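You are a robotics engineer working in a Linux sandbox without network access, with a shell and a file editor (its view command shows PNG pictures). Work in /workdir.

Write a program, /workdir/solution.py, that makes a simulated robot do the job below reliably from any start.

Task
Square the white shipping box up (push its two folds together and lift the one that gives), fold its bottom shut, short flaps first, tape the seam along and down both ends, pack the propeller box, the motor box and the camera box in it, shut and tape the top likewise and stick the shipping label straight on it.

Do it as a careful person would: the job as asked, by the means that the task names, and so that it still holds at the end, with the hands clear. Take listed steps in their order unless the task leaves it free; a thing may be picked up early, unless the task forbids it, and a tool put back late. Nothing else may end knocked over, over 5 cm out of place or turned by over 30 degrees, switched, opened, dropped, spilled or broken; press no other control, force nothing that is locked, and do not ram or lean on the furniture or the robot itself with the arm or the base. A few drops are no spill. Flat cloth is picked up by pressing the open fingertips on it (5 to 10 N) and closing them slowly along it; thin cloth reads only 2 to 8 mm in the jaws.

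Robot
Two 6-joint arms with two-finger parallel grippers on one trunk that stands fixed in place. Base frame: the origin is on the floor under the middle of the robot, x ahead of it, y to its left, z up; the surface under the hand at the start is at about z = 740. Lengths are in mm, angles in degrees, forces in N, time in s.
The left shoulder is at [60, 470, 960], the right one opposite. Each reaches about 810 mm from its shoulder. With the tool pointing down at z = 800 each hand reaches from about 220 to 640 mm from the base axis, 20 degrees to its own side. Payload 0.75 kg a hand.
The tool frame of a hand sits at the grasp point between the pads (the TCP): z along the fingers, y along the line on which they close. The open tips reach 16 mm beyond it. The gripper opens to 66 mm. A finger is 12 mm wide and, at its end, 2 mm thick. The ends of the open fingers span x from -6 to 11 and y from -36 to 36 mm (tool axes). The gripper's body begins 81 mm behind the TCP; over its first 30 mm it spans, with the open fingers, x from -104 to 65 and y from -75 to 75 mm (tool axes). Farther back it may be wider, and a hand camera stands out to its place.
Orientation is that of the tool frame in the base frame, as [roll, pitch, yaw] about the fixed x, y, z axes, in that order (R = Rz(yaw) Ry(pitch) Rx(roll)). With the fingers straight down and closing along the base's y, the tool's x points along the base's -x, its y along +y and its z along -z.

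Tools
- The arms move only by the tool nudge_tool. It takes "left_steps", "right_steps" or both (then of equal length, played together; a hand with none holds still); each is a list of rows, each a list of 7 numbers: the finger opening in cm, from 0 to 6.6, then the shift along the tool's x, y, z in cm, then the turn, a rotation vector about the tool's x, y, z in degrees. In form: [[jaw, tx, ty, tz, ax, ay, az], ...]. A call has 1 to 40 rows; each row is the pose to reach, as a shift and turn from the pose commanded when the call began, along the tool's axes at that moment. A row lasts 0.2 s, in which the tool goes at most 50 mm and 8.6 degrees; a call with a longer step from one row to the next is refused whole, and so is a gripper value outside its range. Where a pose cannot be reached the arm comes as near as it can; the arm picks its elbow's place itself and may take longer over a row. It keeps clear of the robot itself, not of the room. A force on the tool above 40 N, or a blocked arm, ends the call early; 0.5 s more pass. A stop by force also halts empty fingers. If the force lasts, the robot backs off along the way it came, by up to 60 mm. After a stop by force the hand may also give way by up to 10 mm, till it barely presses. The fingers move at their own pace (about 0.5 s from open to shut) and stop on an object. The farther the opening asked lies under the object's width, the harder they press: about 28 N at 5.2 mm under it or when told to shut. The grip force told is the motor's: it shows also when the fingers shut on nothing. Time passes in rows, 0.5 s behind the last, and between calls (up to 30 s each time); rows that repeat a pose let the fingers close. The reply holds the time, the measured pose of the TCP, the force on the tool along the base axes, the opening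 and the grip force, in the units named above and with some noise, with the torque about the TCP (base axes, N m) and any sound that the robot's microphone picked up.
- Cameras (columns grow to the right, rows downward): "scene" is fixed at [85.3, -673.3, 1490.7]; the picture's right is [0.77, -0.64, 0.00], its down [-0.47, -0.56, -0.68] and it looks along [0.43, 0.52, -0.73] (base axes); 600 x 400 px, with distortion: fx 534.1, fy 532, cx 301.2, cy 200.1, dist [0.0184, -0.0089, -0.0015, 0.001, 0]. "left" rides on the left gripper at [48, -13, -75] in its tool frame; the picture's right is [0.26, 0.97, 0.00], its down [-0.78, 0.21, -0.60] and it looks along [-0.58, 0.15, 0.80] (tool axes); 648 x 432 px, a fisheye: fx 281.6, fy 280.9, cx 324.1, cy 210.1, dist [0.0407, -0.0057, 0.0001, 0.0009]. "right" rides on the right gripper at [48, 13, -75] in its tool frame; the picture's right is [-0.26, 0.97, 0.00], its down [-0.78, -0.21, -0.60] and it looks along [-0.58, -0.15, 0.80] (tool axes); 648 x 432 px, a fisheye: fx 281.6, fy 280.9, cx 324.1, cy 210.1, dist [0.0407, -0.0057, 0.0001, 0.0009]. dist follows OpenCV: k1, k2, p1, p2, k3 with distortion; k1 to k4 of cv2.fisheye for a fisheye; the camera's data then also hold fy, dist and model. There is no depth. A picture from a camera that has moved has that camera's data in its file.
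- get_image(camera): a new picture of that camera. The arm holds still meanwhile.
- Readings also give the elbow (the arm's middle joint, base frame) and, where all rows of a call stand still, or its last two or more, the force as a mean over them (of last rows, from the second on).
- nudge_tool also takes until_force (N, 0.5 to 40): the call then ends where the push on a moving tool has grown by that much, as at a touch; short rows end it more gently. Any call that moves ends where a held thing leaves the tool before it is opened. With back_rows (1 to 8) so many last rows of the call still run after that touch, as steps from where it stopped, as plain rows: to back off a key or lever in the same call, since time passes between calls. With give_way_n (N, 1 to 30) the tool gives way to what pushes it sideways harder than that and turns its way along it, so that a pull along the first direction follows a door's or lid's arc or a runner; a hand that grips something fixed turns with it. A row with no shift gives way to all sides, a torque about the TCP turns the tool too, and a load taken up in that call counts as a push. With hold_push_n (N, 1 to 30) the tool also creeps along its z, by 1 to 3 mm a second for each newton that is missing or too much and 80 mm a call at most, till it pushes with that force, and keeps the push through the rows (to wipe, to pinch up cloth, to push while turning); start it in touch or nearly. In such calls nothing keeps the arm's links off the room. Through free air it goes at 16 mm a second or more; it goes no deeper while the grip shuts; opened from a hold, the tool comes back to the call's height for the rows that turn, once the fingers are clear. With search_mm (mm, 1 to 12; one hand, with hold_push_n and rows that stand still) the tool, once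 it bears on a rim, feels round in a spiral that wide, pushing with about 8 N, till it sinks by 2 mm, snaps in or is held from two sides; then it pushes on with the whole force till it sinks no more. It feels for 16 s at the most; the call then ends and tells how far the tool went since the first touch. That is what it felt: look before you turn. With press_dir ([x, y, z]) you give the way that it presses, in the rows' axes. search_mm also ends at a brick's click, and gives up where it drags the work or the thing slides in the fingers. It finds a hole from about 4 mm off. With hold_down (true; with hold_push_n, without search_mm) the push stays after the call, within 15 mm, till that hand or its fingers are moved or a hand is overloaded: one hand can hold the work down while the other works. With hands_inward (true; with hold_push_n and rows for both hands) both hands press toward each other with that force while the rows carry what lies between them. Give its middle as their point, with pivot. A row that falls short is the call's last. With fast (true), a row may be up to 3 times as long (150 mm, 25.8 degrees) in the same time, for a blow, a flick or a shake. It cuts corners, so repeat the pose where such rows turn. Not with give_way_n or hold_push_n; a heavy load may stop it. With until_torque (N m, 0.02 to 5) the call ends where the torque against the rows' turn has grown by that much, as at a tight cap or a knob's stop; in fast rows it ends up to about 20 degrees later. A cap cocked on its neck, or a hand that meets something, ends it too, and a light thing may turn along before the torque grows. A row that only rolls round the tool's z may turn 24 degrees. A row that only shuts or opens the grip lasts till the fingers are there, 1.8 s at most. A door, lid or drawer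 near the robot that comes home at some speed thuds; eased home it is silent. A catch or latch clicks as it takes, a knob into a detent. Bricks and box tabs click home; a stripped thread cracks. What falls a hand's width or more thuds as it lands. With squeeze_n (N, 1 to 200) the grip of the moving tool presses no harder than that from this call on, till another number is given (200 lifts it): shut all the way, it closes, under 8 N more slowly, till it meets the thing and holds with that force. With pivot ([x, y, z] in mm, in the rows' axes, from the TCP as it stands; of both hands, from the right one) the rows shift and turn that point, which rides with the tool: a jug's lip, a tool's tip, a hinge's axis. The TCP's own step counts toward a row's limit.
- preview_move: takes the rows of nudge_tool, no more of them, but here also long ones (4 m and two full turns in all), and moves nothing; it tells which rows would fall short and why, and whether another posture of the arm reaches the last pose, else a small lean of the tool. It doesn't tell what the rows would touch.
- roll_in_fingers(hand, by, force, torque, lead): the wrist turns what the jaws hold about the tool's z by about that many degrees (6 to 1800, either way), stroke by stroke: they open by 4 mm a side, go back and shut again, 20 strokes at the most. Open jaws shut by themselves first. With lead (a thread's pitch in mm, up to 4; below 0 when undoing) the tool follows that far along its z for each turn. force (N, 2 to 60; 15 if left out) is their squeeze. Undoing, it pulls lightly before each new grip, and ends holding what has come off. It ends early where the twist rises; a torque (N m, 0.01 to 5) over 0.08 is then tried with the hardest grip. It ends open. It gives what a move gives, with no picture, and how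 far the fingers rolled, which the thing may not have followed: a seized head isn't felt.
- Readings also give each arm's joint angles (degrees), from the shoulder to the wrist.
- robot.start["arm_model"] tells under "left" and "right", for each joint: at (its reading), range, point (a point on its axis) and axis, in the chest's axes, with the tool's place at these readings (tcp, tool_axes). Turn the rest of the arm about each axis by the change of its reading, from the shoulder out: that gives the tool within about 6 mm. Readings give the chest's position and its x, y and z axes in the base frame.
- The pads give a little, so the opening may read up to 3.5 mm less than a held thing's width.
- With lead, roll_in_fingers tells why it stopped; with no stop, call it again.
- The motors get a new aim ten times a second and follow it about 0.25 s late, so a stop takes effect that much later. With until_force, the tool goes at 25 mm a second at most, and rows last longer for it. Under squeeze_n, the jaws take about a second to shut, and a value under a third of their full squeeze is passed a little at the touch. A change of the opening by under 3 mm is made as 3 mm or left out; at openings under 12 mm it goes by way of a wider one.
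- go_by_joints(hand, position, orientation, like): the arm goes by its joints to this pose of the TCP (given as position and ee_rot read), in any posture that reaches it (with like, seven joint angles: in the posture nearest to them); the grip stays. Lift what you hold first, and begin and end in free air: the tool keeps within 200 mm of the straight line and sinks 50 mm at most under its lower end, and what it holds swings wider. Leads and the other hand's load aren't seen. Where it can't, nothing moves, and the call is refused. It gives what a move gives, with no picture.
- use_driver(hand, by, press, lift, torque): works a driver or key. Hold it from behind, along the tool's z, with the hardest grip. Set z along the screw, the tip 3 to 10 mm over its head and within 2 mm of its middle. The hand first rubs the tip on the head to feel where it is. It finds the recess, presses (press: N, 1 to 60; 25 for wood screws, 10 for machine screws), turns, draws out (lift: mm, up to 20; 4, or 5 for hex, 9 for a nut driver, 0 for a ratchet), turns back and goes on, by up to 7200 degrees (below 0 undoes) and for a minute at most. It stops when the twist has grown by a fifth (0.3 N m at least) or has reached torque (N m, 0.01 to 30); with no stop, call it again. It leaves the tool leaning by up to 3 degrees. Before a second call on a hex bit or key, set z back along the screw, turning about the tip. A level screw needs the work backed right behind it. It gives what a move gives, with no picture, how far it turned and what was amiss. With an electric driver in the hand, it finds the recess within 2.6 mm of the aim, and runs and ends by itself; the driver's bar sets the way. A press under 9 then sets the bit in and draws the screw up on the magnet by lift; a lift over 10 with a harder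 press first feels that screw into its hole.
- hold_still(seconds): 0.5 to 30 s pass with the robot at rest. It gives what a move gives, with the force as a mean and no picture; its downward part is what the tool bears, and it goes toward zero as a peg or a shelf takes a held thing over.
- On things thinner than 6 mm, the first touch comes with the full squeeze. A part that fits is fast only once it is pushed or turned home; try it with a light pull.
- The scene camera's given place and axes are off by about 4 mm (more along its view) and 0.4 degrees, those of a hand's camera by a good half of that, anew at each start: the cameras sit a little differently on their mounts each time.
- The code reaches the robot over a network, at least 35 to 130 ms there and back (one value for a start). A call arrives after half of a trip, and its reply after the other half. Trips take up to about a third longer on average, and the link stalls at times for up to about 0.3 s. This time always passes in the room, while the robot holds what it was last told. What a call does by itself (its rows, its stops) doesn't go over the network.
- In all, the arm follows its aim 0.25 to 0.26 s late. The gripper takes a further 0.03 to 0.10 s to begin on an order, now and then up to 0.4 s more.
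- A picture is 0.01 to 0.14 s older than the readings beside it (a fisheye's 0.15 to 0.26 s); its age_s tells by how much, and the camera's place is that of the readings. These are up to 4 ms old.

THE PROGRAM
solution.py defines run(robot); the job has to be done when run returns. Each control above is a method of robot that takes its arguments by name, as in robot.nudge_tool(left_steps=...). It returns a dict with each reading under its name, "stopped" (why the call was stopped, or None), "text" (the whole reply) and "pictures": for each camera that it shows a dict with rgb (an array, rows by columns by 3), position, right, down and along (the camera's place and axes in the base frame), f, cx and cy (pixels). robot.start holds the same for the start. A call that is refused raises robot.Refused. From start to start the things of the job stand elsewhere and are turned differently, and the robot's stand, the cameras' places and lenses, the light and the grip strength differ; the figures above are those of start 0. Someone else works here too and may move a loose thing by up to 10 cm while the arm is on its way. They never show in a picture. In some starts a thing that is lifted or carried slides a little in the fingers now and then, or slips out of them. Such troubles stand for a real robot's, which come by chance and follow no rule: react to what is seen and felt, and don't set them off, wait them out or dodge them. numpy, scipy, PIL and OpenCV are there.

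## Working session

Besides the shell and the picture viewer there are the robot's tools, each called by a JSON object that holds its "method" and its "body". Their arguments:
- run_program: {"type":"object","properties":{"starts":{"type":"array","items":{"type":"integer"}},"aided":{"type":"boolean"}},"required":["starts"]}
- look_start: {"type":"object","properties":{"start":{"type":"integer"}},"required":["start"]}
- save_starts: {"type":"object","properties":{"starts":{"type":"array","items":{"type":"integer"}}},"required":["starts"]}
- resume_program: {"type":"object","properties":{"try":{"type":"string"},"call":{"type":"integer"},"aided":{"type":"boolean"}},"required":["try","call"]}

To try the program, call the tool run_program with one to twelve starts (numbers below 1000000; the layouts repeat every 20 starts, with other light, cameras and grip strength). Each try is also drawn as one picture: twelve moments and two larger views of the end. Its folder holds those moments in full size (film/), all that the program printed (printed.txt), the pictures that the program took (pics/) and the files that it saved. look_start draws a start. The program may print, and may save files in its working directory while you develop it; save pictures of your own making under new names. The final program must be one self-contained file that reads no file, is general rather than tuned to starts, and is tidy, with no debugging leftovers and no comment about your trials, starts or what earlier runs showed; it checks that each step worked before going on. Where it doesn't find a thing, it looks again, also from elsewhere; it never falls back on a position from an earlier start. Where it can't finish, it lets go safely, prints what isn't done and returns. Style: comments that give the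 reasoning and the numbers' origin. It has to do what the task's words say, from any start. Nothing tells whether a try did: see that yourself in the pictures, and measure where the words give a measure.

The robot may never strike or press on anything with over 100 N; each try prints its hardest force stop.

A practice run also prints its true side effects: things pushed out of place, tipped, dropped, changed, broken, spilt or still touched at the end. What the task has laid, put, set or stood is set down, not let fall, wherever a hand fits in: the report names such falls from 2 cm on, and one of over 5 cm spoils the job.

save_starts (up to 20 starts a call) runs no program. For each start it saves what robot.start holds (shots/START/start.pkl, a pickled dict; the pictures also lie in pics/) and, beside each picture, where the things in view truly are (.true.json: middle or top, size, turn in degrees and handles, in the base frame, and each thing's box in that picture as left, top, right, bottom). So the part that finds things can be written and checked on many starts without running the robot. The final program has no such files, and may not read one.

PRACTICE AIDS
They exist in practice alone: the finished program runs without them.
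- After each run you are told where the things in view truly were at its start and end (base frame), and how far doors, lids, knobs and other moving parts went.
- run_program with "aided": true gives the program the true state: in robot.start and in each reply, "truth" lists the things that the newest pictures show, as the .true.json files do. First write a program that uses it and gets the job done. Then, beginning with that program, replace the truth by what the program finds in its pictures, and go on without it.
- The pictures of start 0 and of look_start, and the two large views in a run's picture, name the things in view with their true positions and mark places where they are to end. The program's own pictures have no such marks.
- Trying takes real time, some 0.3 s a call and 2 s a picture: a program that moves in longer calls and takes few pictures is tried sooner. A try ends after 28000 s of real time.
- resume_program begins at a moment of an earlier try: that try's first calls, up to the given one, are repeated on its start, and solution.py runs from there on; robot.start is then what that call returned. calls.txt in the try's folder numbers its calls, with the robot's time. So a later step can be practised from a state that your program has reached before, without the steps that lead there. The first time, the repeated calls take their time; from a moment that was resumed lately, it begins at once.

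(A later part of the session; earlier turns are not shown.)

View /workdir/v/m.png

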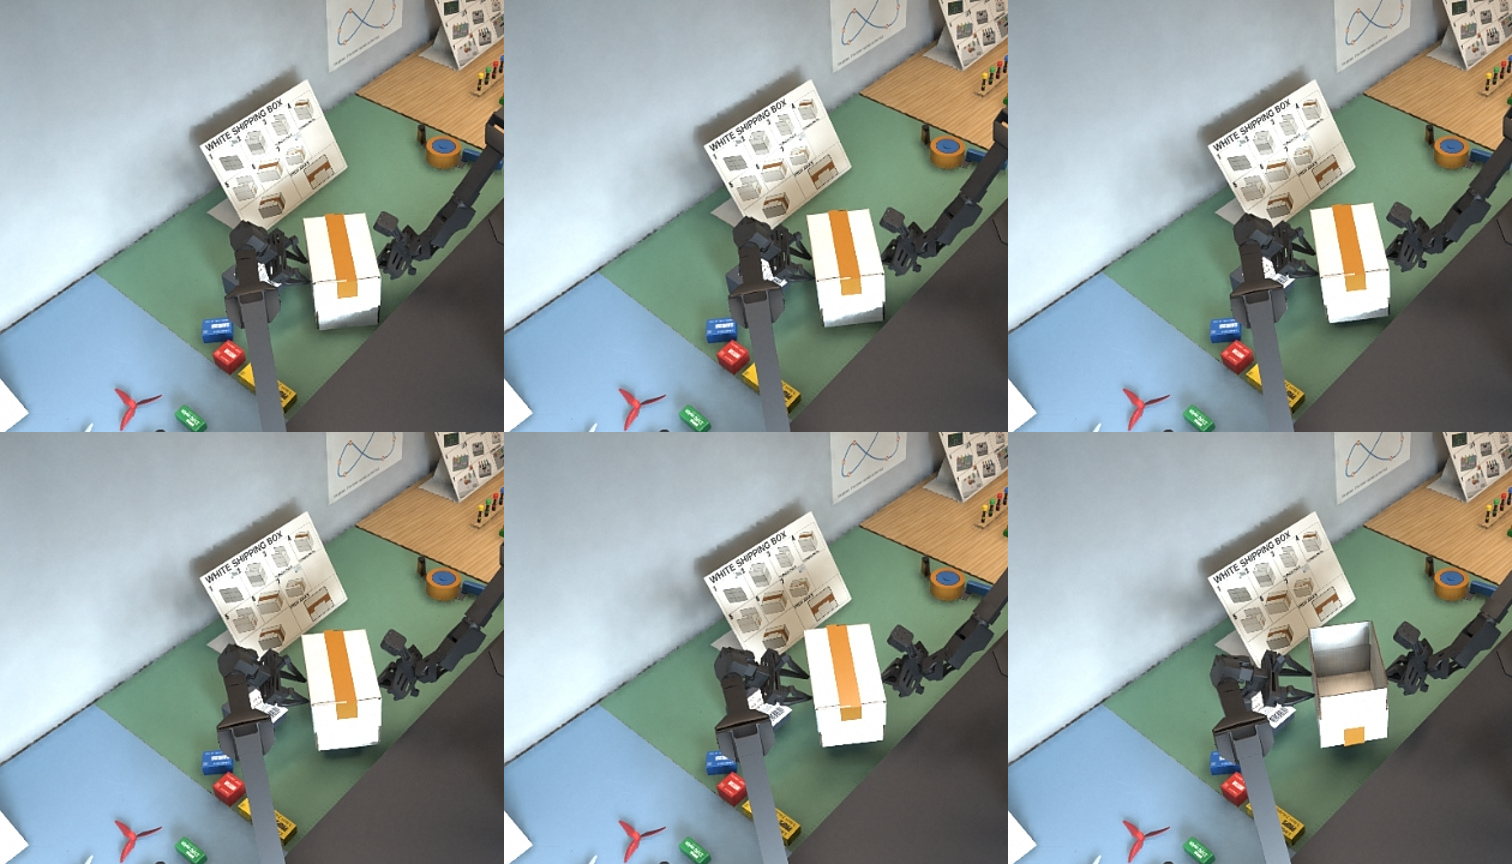

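```bash
cd /workdir; wc -l final/*.py
```

```text
   197 final/1geo.py
   190 final/2bot.py
   290 final/3plan.py
   310 final/4see.py
   275 final/5things.py
   529 final/6acts.py
   191 final/7look.py
   160 final/8plan.py
   296 final/9job.py
  2438 total
```

```bash
cd /workdir; grep -n "^def \|^class " final/*.py
```

```text
final/1geo.py:20:class Hindered(Exception):
final/1geo.py:24:class NoRoom(Hindered):
final/1geo.py:28:class GiveUp(Exception):
final/1geo.py:32:class Unknown:
final/1geo.py:48:def vec(*v):
final/1geo.py:52:def unit(v):
final/1geo.py:57:def sin(deg):
final/1geo.py:61:def cos(deg):
final/1geo.py:65:def rx(deg):
final/1geo.py:70:def ry(deg):
final/1geo.py:75:def rz(deg):
final/1geo.py:80:def rotv(v):
final/1geo.py:85:def logr(R):
final/1geo.py:89:def pose(p=(0, 0, 0), R=None):
final/1geo.py:97:def nudged(v):
final/1geo.py:102:def shifted(T, d):
final/1geo.py:106:def inv(T):
final/1geo.py:110:def apply(T, points):
final/1geo.py:114:def axes_zx(z, x):
final/1geo.py:121:def blend(A, B, s):
final/1geo.py:125:def gap(A, B):
final/1geo.py:131:def wrap(angle, period=360.0):
final/1geo.py:135:def heading(v):
final/1geo.py:139:def lean(azimuth, angle):
final/1geo.py:144:def tip_at(point, z, x, across=3.5):
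final/1geo.py:161:def other(hand):
final/1geo.py:165:def chain(hand, q):
final/1geo.py:179:def fk(hand, q):
final/1geo.py:183:def ik(hand, T, flipped=False):
final/2bot.py:11:def joint_torques(points, axes, at, force, last=5):
final/2bot.py:18:class Arm:
final/2bot.py:65:def subdivide(starts, paths, step, turn):
final/2bot.py:76:def as_lists(poses):
final/2bot.py:80:class Bot:
final/3plan.py:7:def block(centre, size, R=None):
final/3plan.py:11:def moved(T, balls):
final/3plan.py:15:def fill(blocks):
final/3plan.py:25:class Space:
final/3plan.py:49:def arm_balls(hand, q, opening, load=None):
final/3plan.py:59:def true_balls(arm, q, opening, load=None):
final/3plan.py:63:def apart(ours, theirs):
final/3plan.py:67:def body_gap(arm, q, opening, balls):
final/3plan.py:73:class Cramped(Exception):
final/3plan.py:77:class Rehearsal:
final/3plan.py:158:class Mover(Bot):
final/4see.py:11:def project(cam, pose_cam, pts):
final/4see.py:31:def rays(cam, pose_cam, px):
final/4see.py:40:def told_pose(cam):
final/4see.py:46:def colours(rgb):
final/4see.py:64:class Shot:
final/4see.py:102:def outline(corners, eye):
final/4see.py:114:def within(normals, sight):
final/4see.py:118:def border(inside, outside):
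final/4see.py:123:def edge_matches(shot, things, others, reach):
final/4see.py:173:def twists(owner, columns, size):
final/4see.py:186:def adjust(matches, free, scatter):
final/4see.py:217:def fit(shots, things, others=(), also=(), reaches=NEAR):
final/4see.py:228:def seek(shots, thing, cell=4.0):
final/4see.py:262:def blobs(shot, thing):
final/4see.py:282:def rough_fit(shots, goods, unknowns):
final/4see.py:303:def share(shots, points, colour, outward=None):
final/5things.py:7:def cuboid(size, centre=(0, 0, 0)):
final/5things.py:11:class Thing:
final/5things.py:82:class Ware(Thing):
final/5things.py:106:class Gun(Thing):
final/5things.py:148:class Label(Thing):
final/5things.py:156:class Feeder(Thing):
final/5things.py:162:class Leaflet(Thing):
final/5things.py:176:class Box(Thing):
final/6acts.py:13:def both(function, *arguments):
final/6acts.py:17:def pick(bot, thing, hand, grasp, skew=0):
final/6acts.py:37:def put(bot, thing, hand, grasp, place):
final/6acts.py:52:def slide(bot, box, target, left_way, right_way):
final/6acts.py:82:def open_up(bot, box):
final/6acts.py:121:def stand_up(bot, box, target, facing):
final/6acts.py:151:def carry(bot, box, target, bend, slants):
final/6acts.py:175:def crease(bot, box, opening, slants):
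final/6acts.py:200:def fold(bot, box, swings):
final/6acts.py:229:def topple(bot, gun, slant, spin):
final/6acts.py:245:def heave(bot, gun, target, along, facing, slant, drag):
final/6acts.py:275:def tape(bot, box, gun, steepest, swing):
final/6acts.py:351:def clasp(frame, half, roll, tilt, swing, slant, out=0):
final/6acts.py:361:def squeezed(bot, clasps, force, **how):
final/6acts.py:367:def take_between(bot, box, *hold):
final/6acts.py:375:def set_down(bot, frame, *hold):
final/6acts.py:386:def flip(bot, box, target, tilt, swing):
final/6acts.py:406:def shove(bot, box, target, turn, tilt, swing):
final/6acts.py:421:def flare(bot, box, slants):
final/6acts.py:445:def ware_grasp(ware, turn, slant=22, off=None):
final/6acts.py:451:def stow(bot, box, ware):
final/6acts.py:471:def label_grasp(skew, bend):
final/6acts.py:477:def peel(bot, label, skew):
final/6acts.py:496:def stick(bot, box, label, skew, swing):
final/7look.py:24:class Looker(Mover):
final/8plan.py:27:class Planner(Looker):
final/9job.py:11:class Job(Planner):
final/9job.py:295:def run(robot):
```

```bash
cd /workdir; sed -n 345,470p final/6acts.py
```

```text
    along_wall(1, (-2, steepest), (-48, steepest))
    # Drawn away from the box, the tape tightens over the blade and is cut.
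    roll([(132, -48, steepest, 0, 0, 5), (130, -20, steepest, 0, 0, 3), (134, 30, 45, 0, 0, 5), (134, 110, 25, 0, 0, 8)])
    bot.move(left=beside_seam(40), step=12)


def clasp(frame, half, roll, tilt, swing, slant, out=0):
    """Both hands on opposite walls. The left one's open fingers roll the box, the right one's shut fingers are its pivot.

    Shut fingers form a wedge. Unless they meet the wall at 37 degrees or more, their side touches it and twists the box.
    """
    slant = max(slant, np.degrees(np.arcsin(sin(37) / cos(swing))))
    left = tip_at([half + out + 5.5 * abs(sin(tilt)), 0, 0], [-cos(tilt), 0, -sin(tilt)], [-sin(tilt), 0, cos(tilt)])
    return {"left": frame @ pose(R=rx(roll)) @ left, "right": frame @ tip_at([-half - out - 3, 0, 0], lean(swing, slant), -Z)}


def squeezed(bot, clasps, force, **how):
    """Moves through the clasps while the hands press toward each other."""
    across = unit(apply(clasps[-1]["left"], [3.5, 0, 16]) - apply(clasps[-1]["right"], [3.5, 0, 16]))
    bot.move(**{h: [poses[h] for poses in clasps] for h in HANDS}, push=both(lambda side: -side * force * across), **how)


def take_between(bot, box, *hold):
    bot.jaws(left=OPEN, right=0)
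    bot.arrive(box, **clasp(*hold, 25))
    bot.settle(*HANDS)
    bot.move(**clasp(*hold), step=5)
    squeezed(bot, [clasp(*hold)] * 3, 15)


def set_down(bot, frame, *hold):
    lowered = clasp(shifted(frame, -3 * Z), *hold)
    squeezed(bot, [lowered], 15, step=4)
    squeezed(bot, [lowered] * 3, 0)
    bot.move(**clasp(frame, *hold, 25), step=6)


# Here the box turns clear of the table and of the robot's plate, and both arms reach it with level hands.
TURNING_PLACE = pose([315, 15, 995], rz(48))


def flip(bot, box, target, tilt, swing):
    """Turns the box over between the hands, which hold the long walls 86 mm from the shut bottom."""
    half, start = SHORT / 2 + CARD, box.rim() @ pose(-82 * Z)

    def way(frame, roll, tilt, shares):
        """From the table straight up, then over to the turning place."""
        frames = [shifted(blend(frame, TURNING_PLACE, s * s), (s - s * s) * (TURNING_PLACE - frame)[2, 3] * Z) for s in shares]
        for T in frames[::2]:
            bot.sweep(moved(T @ pose(R=rx(roll)) @ inv(start), box.balls()))
        return [clasp(T, half, roll, tilt * (1 - s * s), swing + (-30 - swing) * s, 45 + 15 * s) for T, s in zip(frames, shares)]

    take_between(bot, box, start, half, 0, tilt, swing, 45)
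    squeezed(bot, way(start, 0, tilt, np.linspace(0.1, 1, 7)), 15, step=10, turn=4)
    if target:
        end = target.ground() @ pose(86 * Z)
        squeezed(bot, [clasp(TURNING_PLACE, half, -roll, 0, -30, 60) for roll in range(6, 181, 6)], 15)
        squeezed(bot, way(end, -180, -35, np.linspace(1, 0.12, 7)), 15, step=15, turn=4)
        set_down(bot, end, half, -180, -35, swing, 45)


def shove(bot, box, target, turn, tilt, swing):
    """Carries the box between the hands, by its long walls or (turn 90) by its ends, once its flaps give no hold."""
    # Flared flaps would be in the way of hands at the long walls.
    turn = 90 if box.flaps.value.min() < -10 else turn
    start, end = (b.rim() @ pose(-28 * Z, rz(turn)) for b in (box, target or box))
    hold = (LONG / 2 if turn else SHORT / 2) + CARD, 0, tilt, swing, 45
    take_between(bot, box, start, *hold)
    way = [shifted(blend(start, end, s), 9 * Z) for s in np.linspace(0, 1, 7)]
    squeezed(bot, [clasp(way[0], *hold)], 15, step=5)
    squeezed(bot, [clasp(T, *hold) for T in way], 15, step=15)
    for T in way[2::2]:
        bot.sweep(moved(T @ inv(start), box.balls()))
    set_down(bot, end, *hold)


def flare(bot, box, slants):
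    """Bends the long top flaps outward, where they stay at some 30 degrees: between upright ones no hand fits in."""
    rim = box.rim()

    def astride(side, x, height):
        return rim @ tip_at([side * (x + OPEN / 2), 0, height + 2], lean(-90 * side, slants[side < 0]), side * Y)

    def swing(first, last, force):
        angles = np.linspace(first, last, 6)
        bot.move(**both(lambda side: [astride(side, SHORT / 2 + 55 * sin(a), 55 * cos(a)) for a in angles]),
                 push=both(lambda side: rim[:3, :3] @ vec(side * cos(last), 0, -sin(last)) * force), wait=2)

    bot.jaws(left=OPEN, right=OPEN)
    bot.arrive(box, **both(astride, 60, 98))
    bot.settle(*HANDS, tolerance=2)
    bot.move(**both(astride, 60, 55), step=12)
    bot.move(**both(astride, 72, 55), step=6)
    swing(0, 34, 8)
    swing(34, 68, 8)
    bot.sweep(box.at(flaps=[0, 0, -70, -70]).balls())
    swing(68, 15, 0)
    bot.move(**both(astride, 85, 98))


def ware_grasp(ware, turn, slant=22, off=None):
    """From above, across the ware's width; as given, it is the grasp for packing."""
    point = [ware.slot[4] if off is None else off, 0, ware.size[2] / 2 - 3]
    return pose(R=rz(turn)) @ pose(point, axes_zx(lean(0, slant), -X))


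def stow(bot, box, ware):
    """Sets the ware in the left hand down in its slot."""
    x, y, turn, roll, _ = ware.slot

    def above(height):
        # High up the left arm does not reach the far end, so the ware goes there as it sinks.
        place = [x, np.interp(height, [120, 180], [y, 24]), 2 * CARD + ware.size[2] / 2 - ware.sunk + height]
        return box.ground() @ pose(place, rx(-roll) @ rz(turn - 90 * round(heading(grasp[:, 2]) / 90))) @ grasp

    grasp = bot.hold("left", ware, ware_grasp(ware, 0))
    bot.arrive(box, left=above(180))
    grasp = bot.hold("left", ware, grasp)
    bot.move(left=[above(180), above(120), above(100)], step=12)
    bot.settle("left")
    bot.move(left=above(3 + ware.width / 2 * sin(roll)), step=8)
    bot.release("left")
    bot.grip(left=ware.width + 10)
    bot.move(left=[above(120), above(180)], step=15)
```

```bash
cd /workdir; cat final/9job.py
```

```text
# ---------------------------------------------------------------------------------------------------------------
# The job

CREASED, HALF_SHUT, SHUT, FLARED = 86.0, 45.0, 90.0, -32.0    # where flaps rest after each treatment
SQUARING_PLACE, WORK_PLACE = vec(360, -60, 10), vec(360, -45, 48)    # near these, both arms reach the box best
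TRIES = 8


class Job(Planner):
    def __init__(self, robot):
        super().__init__(robot)
        self.outcomes, self.gun_home, self.skew = [], None, None
        self.jams, self.jammed, self.taped, self.labelled = 0, False, set(), False

    def change_box(self, outcomes, action, *arguments):
        """Does something to the box, and looks which of the possible outcomes has come about. Gives the pictures."""
        self.handling, self.outcomes = self.box, [*outcomes, self.box.at()]
        self.do(action, self.box, *arguments)
        return self.look_at_box()

    def evidence(self, shots, guess, others):
        """Either way up the box has the same outline, but a seam that is known to be taped has to show its tape."""
        taped = isinstance(guess, Box) and guess.stance in self.taped
        return super().evidence(shots, guess, others) + (1000 * (share(shots, guess.tape_track()[0][0], TAPE) - 0.4) if taped else 0)

    def look_at_box(self):
        outcomes, self.outcomes = self.outcomes, []
        return self.look(self.box, *outcomes)

    def make_room(self, work, around, transport, *details):
        """Sees to it that `work`, a function of the box that gives orders, has room: moves the box, parks the wares."""
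        box = self.box
        # A box is set down a few mm off its aim; only a lack of room is worth moving it again.
        for need in (FAIR, 2, -1):
            room = self.room_for(work, box)
            there = room < need and self.site(work, box, around, transport, *details)
            if not there or self.room_for(work, there) < room + 3:
                break
            self.clear([(self.cleared(), transport, box, there, *details), *work(there)], there)
            self.change_box([there], transport, there, *details)
        self.clear(work(box), box)

    def gun_room(self, gun):
        return self.rehearse(self.space([self.gun]), SCANT, pick, gun, "right", GUN_GRASP).room

    def gun_spot(self):
        """The place farthest to the right at which the gun can be taken for taping."""
        for y, x, turn in itertools.product(range(-700, -400, 20), range(400, 600, 20), (10, 0, 20, 30)):
            there = self.gun.at(x, y, turn, stance="plate")
            if self.inside_mat(np.vstack([corners for corners, _ in there.solids()])) > 0 and self.gun_room(there) > AMPLE:
                return there
        return self.gun_home

    def gun_is_ready(self):
        in_the_way = self.box.stance == "lying" and self.gun.where.value[1] > self.gun_spot().where.value[1] + 60
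        return len(self.taped) == 2 or not in_the_way and self.gun_room(self.gun) > 0

    def gun_is_home(self):
        far, turned = gap(self.gun.frame(), self.gun_home.frame())
        return far < 25 and turned < 12

    def heaving_spot(self):
        """A place in the middle of the free mat where the hanging gun can be laid down."""
        gun, space = self.gun, self.space([self.gun])
        start = self.best(self.scant, space, heave, gun, None)
        for turn, x, y in itertools.product((10, 50, -30, 90, -90), (420, 380, 460), (-540, -480, -600)) if start else []:
            there = gun.at(x, y, turn, stance="plate")
            if self.inside_mat([there.where.value]) > 60 and self.best(min(FAIR, start.room - 3), space, heave, gun, there):
                return there
        raise NoRoom("no room to turn the tape gun over")

    def move_gun(self, there):
        gun = self.handling = self.gun
        if gun.stance in ("roller", "roll"):
            self.do(topple, gun)
            gun.rest("plate")
        elif gun.stance == "plate" and self.best(self.scant, self.space([gun]), pick, gun, "right", PLAIN_GUN_GRASP):
            self.take(gun, "right", PLAIN_GUN_GRASP)
            self.lay(gun, there.frame())
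        else:
            there = self.heaving_spot()
            self.do(heave, gun, there)
            gun.become(there)
        self.look(gun)

    def open_box(self):
        box, space = self.box, self.cleared()
        self.make_room(lambda b: [(space, open_up, b), (space, stand_up, b.at(corner=35), None)], box.where.value[:3], slide)
        self.change_box([box.at(corner=corner) for corner in (35, 25, 45, 14)], open_up)

    def stand_box(self):
        box, space = self.box, self.cleared()
        self.make_room(lambda b: [(space, stand_up, b, None)], box.where.value[:3], slide)

        def work(b):
            return [(space, carry, b, b.at(corner=90), 137)]

        there = self.site(work, box.at(corner=box.corner + 10, stance="on flaps"), SQUARING_PLACE, stand_up)
        if not there:
            raise NoRoom("no room to stand the box up")
        self.clear([(space, stand_up, box, there), *work(there)], there)
        self.change_box([there, there.at(corner=box.corner), box.at(corner=2)], stand_up, there)

    def square_box(self):
        # Bent corners spring back by 47 degrees.
        box, space, bend = self.box, self.cleared(), 90 + 47 * np.sign(90 - self.box.corner)
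        self.make_room(lambda b: [(space, carry, b, b.at(corner=90), bend)], SQUARING_PLACE, carry, None)
        self.change_box([box.at(corner=90), box.at(corner=80)], carry, box.at(corner=90), bend)

    def shutting(self, box, first=0):
        """The orders that shut the box's upper end, from the `first` on, and the one that gets it away afterwards."""
        space, shut = self.cleared(), box.at(flaps=SHUT)
        return [(space, crease, box, 22), (space, fold, box), (space, tape, box, self.gun),
                (space, flip, shut, None) if box.stance == "on flaps" else (space, shove, shut, None)][first:]

    def crease_short_flaps(self):
        box = self.box
        self.make_room(self.shutting, WORK_PLACE, *((carry, None) if box.flaps.value[:2].max() < 12 else (shove,)))
        outcomes = [box.at(flaps=[*short, *box.flaps.value[2:]]) for short in itertools.product((CREASED, 20), repeat=2)]
        self.change_box(outcomes, crease, max(12, 22 - 5 * self.jams))
        self.jammed = False

    def fold_long_flaps(self):
        box = self.box
        self.make_room(lambda b: self.shutting(b, 1), box.where.value[:3], shove)
        self.change_box([box.at(flaps=[CREASED, CREASED, *long]) for long in itertools.product((HALF_SHUT, 8), repeat=2)], fold)
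        # Long flaps that both stay upright have jammed on short ones that stand too high. Those get a tighter pinch.
        self.jammed = box.flaps.value[2:].max() < 28
        self.jams += self.jammed

    def note_if_taped(self):
        """Only tape keeps the long flaps flat. Both ends are then looked at from straight ahead."""
        box = self.box
        if box.flaps.value[2:].min() > 75:
            track = box.tape_track()
            shots = self.views([box.rim()[:3, 3]] * 2) + self.views(*zip(*[(points.mean(axis=0), heading(-outward)) for points, outward in track[1:]]))
            if min(share(shots, points, TAPE, outward) for points, outward in track) > 0.85:
                self.taped.add(box.stance)

    def tape_seam(self):
        box, gun, place = self.box, self.gun, self.gun.frame()
        self.make_room(lambda b: self.shutting(b, 2), box.where.value[:3], shove)
        self.take(gun, "right", GUN_GRASP)
        self.hold("right", gun, GUN_GRASP)
        self.outcomes = [box.at(flaps=SHUT), box.at()]
        self.do(tape, box, gun)
        box.flaps.expect(SHUT)
        self.lay(gun, place)
        self.look_at_box()
        self.note_if_taped()

    def turn_over(self):
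        box, space = self.box, self.cleared()
        self.make_room(lambda b: self.shutting(b, 3), box.where.value[:3], shove)
        there = self.site(lambda b: [(space, carry, b, None, None)], box.at(stance="on bottom", flaps=0), WORK_PLACE, flip)
        if not there:
            raise NoRoom("no room to turn the box over")
        self.clear([(space, flip, box, there)], there)
        self.change_box([there, box.at(*there.where.value[:3])], flip, there)

    def packing(self, box):
        space = self.cleared()
        return [(space, flare, box)] * bool(box.flaps.value[2:].max() > -20) + [(space, stow, box, ware) for ware in self.wares if not ware.packed]

    def flare_long_flaps(self):
        box = self.box
        self.make_room(self.packing, WORK_PLACE, carry, None)
        self.change_box([box.at(flaps=[0, 0, *long]) for long in itertools.product((FLARED, -10), repeat=2)], flare)

    def pack(self, ware):
        self.make_room(self.packing, WORK_PLACE, carry, None)
        grasps = self.grasps(self.space([ware]), self.scant, ware)
        if not grasps:
            raise NoRoom(f"no room to pick up the {ware.name}")
        self.take(ware, *grasps[0])
        self.do(stow, self.box, ware)
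        if not self.note_if_packed(ware, [self.shoot("left")]):
            raise Hindered(f"the {ware.name} is not to be seen in the box")
        self.look_at_box()

    def note_if_packed(self, ware, shots):
        """The smallest ware covers 8 percent of the box's floor."""
        ware.packed = share(shots, self.box.floor_points(), ware.shapes[0][1]) > 0.03
        if ware.packed:
            self.things.remove(ware)
        return ware.packed

    def stick_label(self):
        box, label, space = self.box, self.label, self.cleared()
        if not label.holder:
            free = [box, label, self.feeder, *self.wares]
            self.skew = next((skew for skew in (-30, -15, 0, -45) if self.best(FAIR, self.space(free), peel, label, skew)), -30)
            self.make_room(lambda b: [(self.space(free, [b]), peel, label, self.skew), (space, stick, b, label, self.skew)], box.where.value[:3], shove)
            self.handling = label
            self.do(peel, label, self.skew, touching=[self.feeder])
        shots = self.change_box([], stick, label, self.skew)
        # The label hides the tape on its side of the seam.
        self.labelled = share(shots, apply(box.rim(), [(x, y, CARD) for x in (4, 10) for y in range(-40, 41, 10)]), TAPE) < 0.2
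        if self.labelled:
            self.things.remove(label)

    def steps(self):
        """Each step with the test of whether it is done."""
        box, turned = self.box, self.box.stance == "on bottom"
        short, long = box.flaps.value[:2], box.flaps.value[2:]

        def shutting(end, stance, past):
            return [(f"fold the {end}'s short flaps", past or stance in self.taped or short.min() > 70 and not self.jammed, self.crease_short_flaps),
                    (f"fold the {end}'s long flaps", past or stance in self.taped or long.min() > 28, self.fold_long_flaps),
                    (f"tape the {end}", past or stance in self.taped, self.tape_seam)]

        return [("lay the tape gun ready", self.gun_is_ready(), lambda: self.move_gun(self.gun_spot())),
                ("open the flat box", box.stance != "lying" or box.corner > 18, self.open_box),
                ("stand the box bottom up", box.stance != "lying", self.stand_box),
                ("square the box", turned or short.min() > 70 or abs(box.corner - 90) < 4, self.square_box),
                *shutting("bottom", "on flaps", turned),
                ("turn the box over", turned, self.turn_over),
                ("bend the long top flaps out", turned and (long.max() < -20 or self.wares[-1].packed), self.flare_long_flaps),
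                *((f"pack the {ware.name}", ware.packed, functools.partial(self.pack, ware)) for ware in self.wares),
                *((name, turned and done, act) for name, done, act in shutting("top", "on bottom", False)),
                ("stick the label on", self.labelled, self.stick_label),
                ("put the tape gun back", self.gun_is_home(), lambda: self.move_gun(self.gun_home))]

    def let_go(self):
        """Draws both hands back from whatever they touch, and puts back what they hold."""
        for arm in self.arms.values():
            if arm.held and arm.opening < arm.held.width - 8:
                arm.held.set_free()
        self.grip(**{h: min(OPEN, arm.opening + 12) for h, arm in self.arms.items() if not arm.held})
        for h, arm in self.arms.items():
            arm.goal = arm.pose
            if self.space().gap(self.balls(h)) < 10:
                away = shifted(arm.goal, 60 * unit(Z - 0.5 * arm.goal[:3, 2]))
                if self.rehearse(Space(self.fixed), SCANT, lambda bot: bot.travel(**{h: away})).room > SCANT:
                    self.move(**{h: away}, step=6)
        if self.handling.holder and self.handling is not self.label:
            self.lay(self.handling, self.handling.at().frame())

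    def recover(self):
        """After a hindrance: lets go, and looks how far the step has got and where the thing that it handled now is."""
        self.let_go()
        thing, shots = self.handling, self.look_at_box()
        if thing in self.wares and self.box.stance == "on bottom" and self.note_if_packed(thing, shots):
            return
        if thing is not self.box and not thing.holder:
            # The job can go on until the thing is needed again.
            with contextlib.suppress(GiveUp):
                self.look(thing)
        if self.box.stance not in self.taped:
            self.note_if_taped()

    def attempt(self, name, act):
        self.handling = self.box
        for action in (act, self.recover, self.recover):
            try:
                return action()
            except Hindered as why:
                print(f"While trying to {name}: {why}.")
                # The rehearsals err on the safe side by a centimetre.
                self.scant -= 4 * isinstance(why, NoRoom)
        raise GiveUp(f"could not {name}")

    def work(self):
        """Always takes the first step that is not done, so that one that has come undone is done again."""
        tries = collections.Counter()
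        while True:
            name, act = next(((name, act) for name, done, act in self.steps() if not done), (None, None))
            if not name:
                return
            if not tries[name]:
                self.scant, self.doubted = SCANT, None
            tries[name] += 1
            if tries[name] > TRIES:
                raise GiveUp(f"could not {name}")
            self.attempt(name, act)

    def run(self):
        try:
            self.take_over(*HANDS)
            self.survey()
            self.gun_home = self.gun.at()
            self.work()
            print("The box is packed, taped and labelled.")
        except (GiveUp, Hindered) as why:
            undone = [name for name, done, _ in self.steps() if not done] if self.gun_home else ["everything"]
            print(f"Giving up: {why}. Not done: {'; '.join(undone)}.")
            with contextlib.suppress(Hindered):
                self.let_go()
        with contextlib.suppress(Hindered):
            self.travel(**REST)


def run(robot):
    Job(robot).run()
```

```bash
cd /workdir; cat final/8plan.py
```

```text
# ---------------------------------------------------------------------------------------------------------------
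# Planning. The arms reach little, so each stage of the work has its own place, found by rehearsing it there.
# An order is (space, action, arguments...); the space holds what the action must not touch.

AMPLE, FAIR, SCANT = 16.0, 8.0, -4.0    # room that ends a search; that needs no better place; that will do at a pinch

# The ways in which an action can be done, the plainest first.
WAYS = {
    slide: [((along, *left), right) for along in (0, -45, 45, -90) for left in ((36, -90, 90), (24, -90, 90), (40, -60, 0), (40, -30, 0))
            for right in ((0, 0, 1), (0, 0, -1), (0, -12, 1), (45, 0, 1))],
    stand_up: [(1,), (-1,)],
    carry: [(slants,) for slants in itertools.product((0, 20, -20), repeat=2)],
    crease: [(slants,) for slants in itertools.product((12, 22, 2), repeat=2)],
    fold: [(swings,) for swings in itertools.product((35, 50, 20), repeat=2)],
    topple: list(itertools.product((15, 40, -10), (0, 180, 90, 270))),
    heave: [(along, facing, slant, drag) for along in (-120, -80) for drag in (0, 100, 200) for slant in (0, 25, -25) for facing in (-1, 1)],
    tape: list(itertools.product((66,), (0, 25, -25))),
    flip: list(itertools.product((50, 40), (-30, -45, -15))),
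    shove: list(itertools.product((0, 90), (50, 40), (-30, -45, 0))),
    flare: [(slants,) for slants in itertools.product((12, 24, 0), repeat=2)],
    stick: [(0,), (-30,), (30,)],
}


class Planner(Looker):
    def __init__(self, robot):
        super().__init__(robot)
        self.handling, self.scant = self.box, SCANT

    def best(self, need, space, action, *arguments):
        """The rehearsal of an order's roomiest way, or None if no way has more room than `need`."""
        best = None
        for way in WAYS.get(action, [()]):
            rehearsal = self.rehearse(space, need, action, *arguments, *way)
            if rehearsal.room > need:
                best, need = rehearsal, rehearsal.room + 2
                best.way = way
                if need > AMPLE:
                    break
        return best

    def room(self, need, orders):
        """The least room that the orders have, or `need` if they have no more than that."""
        least = AMPLE
        for order in orders:
            best = self.best(need, *order)
            if not best:
                return need
            least = min(least, best.room)
        return least

    def do(self, action, thing, *arguments, touching=()):
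        best = self.best(self.scant, self.space([thing, *touching]), action, thing, *arguments)
        if not best:
            raise NoRoom(f"no room to {action.__name__.replace('_', ' ')} the {thing.name}")
        action(self, thing, *arguments, *best.way)

    def take(self, thing, *how):
        self.handling = thing
        self.do(pick, thing, *how)

    def lay(self, thing, place):
        """A thing that has turned in the fingers may have to be laid down farther from the robot."""
        order = put, thing, thing.holder.hand, inv(thing.in_hand)
        places = (shifted(place, x * X) for x in (0, 30, 60, 90))
        self.do(*order, next((T for T in places if self.best(self.scant, self.space(), *order, T)), place))
        self.handling = self.box

    def cleared(self):
        """The space that the box would have if the wares were out of its way."""
        return self.space([self.box, *self.wares])

    def room_for(self, work, box, need=-99):
        """The room of the orders that `work` gives for this box. A corner may stand out over the table's edge a little."""
        support = self.inside_mat(box.footing()) + 62
        return min(support, self.room(need, work(box))) if support > need else need

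    def site(self, work, model, around, transport, *details):
        """A copy of `model` at the place where `work` has most room and to which `transport` can bring the box.

        A coarse grid is searched from `around` outward, then the best place is improved by random steps.
        """
        space, box = self.cleared(), self.box
        start = self.best(self.scant, space, transport, box, None, *details)
        if not start:
            return None
        # Getting there need be no roomier than setting out.
        allowance = 2 + max(0, AMPLE - start.room)
        best, most, scale = model.at(*around), -60, vec(3, 3, 1)

        def places():
            grid = vec(*itertools.product(range(-6, 7), range(-5, 6), range(-3, 4))) * 9 * scale
            yield from around + grid[np.linalg.norm(grid / scale, axis=1).argsort()]
            for reach in np.geomspace(8, 1.5, 250):
                yield best.where.value[:3] + reach * scale * self.chance.normal(size=3)

        for place in places():
            there = model.at(*place)
            need = most + 0.5
            room = self.room_for(work, there, need)
            way = room > need and self.best(max(need - allowance, min(need, self.scant)), space, transport, box, there, *details)
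            if way:
                best, most = there, min(room, way.room + allowance * (way.room > self.scant))
                if most >= AMPLE:
                    break
        return best if most > self.scant else None

    def grasps(self, space, need, ware, hand="left", slants=(22,), offs=(None,), skews=(0,)):
        """The ways (hand, grasp, skew) to pick up the ware with more room than `need`, the roomiest and plainest first."""
        turns = range(0, 360, 90 if ware.size[0] == ware.width else 180)
        ways = [(hand, ware_grasp(ware, turn, slant, off), skew) for skew in skews for off in offs for slant in slants for turn in turns]
        rooms = [min(self.rehearse(space, need, pick, ware, *way).room, AMPLE) for way in ways]
        return [ways[k] for k in np.argsort(np.negative(rooms), kind="stable") if rooms[k] > need]

    def any_grasps(self, space, ware):
        """A few ways for each hand. Odd grasps are taken only where plain ones have little room."""
        end = (ware.size[0] - 46) / 2
        plain, odd = ((0, 22, 40), (0,)), ((0, 22, 40, -20, 55), (0, end, -end))
        # Set more askew, or farther from the ware's near end, a finger would come down on its edge.
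        askew = (0, 22, 40, 55), (-end,), (14, -14)
        for need, variety in [(FAIR, plain), *itertools.product((FAIR, 3, self.scant), (odd, askew))]:
            yield [way for hand in HANDS for way in self.grasps(space, need, ware, hand, *variety)[:3]]

    def clear(self, orders, box):
        """Parks the wares that lie in the way of the orders, or that could not be picked up once the box is like `box`."""
        swept = np.vstack([balls for order in orders for balls in self.best(-np.inf, *order).swept])
        for _ in range(2 * len(self.wares)):
            if not any(self.park(ware, swept, box) for ware in self.wares if not ware.packed):
                return

    def park(self, ware, swept, box):
        """Moves the ware, if need be, to a place on the far left from which it can be packed. Tells whether it did."""
        now, then = self.space([ware]), self.space([ware, self.box], [box])
        low = swept[swept[:, 2] - swept[:, 3] < TABLE + 60]

        def merit(x, y, *_):
            clearance = (np.hypot(low[:, 0] - x, low[:, 1] - y) - low[:, 3]).min(initial=999) - ware.size[0] / 2
            return min(clearance, AMPLE) + 0.2 * y

        packable = self.grasps(then, 0, ware)
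        if packable and Space(ware.blocks()).gap(swept) > FAIR:
            return False
        least = merit(*ware.where.value) + 10 if packable else -np.inf
        spots = [spot for spot in itertools.product(range(230, 520, 20), range(-60, 440, 20)) if self.inside_mat([spot]) > 20]
        spots = sorted((spot for spot in spots if merit(*spot) > least), key=lambda spot: -merit(*spot))
        for ways in self.any_grasps(now, ware):
            # What only the right hand can take, it may just pass on to the left one.
            spaces = [then] + [now] * all(hand == "right" for hand, *_ in ways)
            for space, spot, turn in itertools.product(spaces if ways else [], spots, range(0, 360, 45)):
                there = ware.at(*spot, turn)
                if self.inside_mat(there.solids()[0][0]) < 0 or now.gap(moved(there.frame(), ware.own_balls)) < 20:
                    continue
                for way in ways:
                    if self.rehearse(now, AMPLE, put, ware, *way[:2], there.frame()).room > AMPLE and self.grasps(space, FAIR, there):
                        self.take(ware, *way)
                        self.lay(ware, there.frame())
                        return True
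        return False
```

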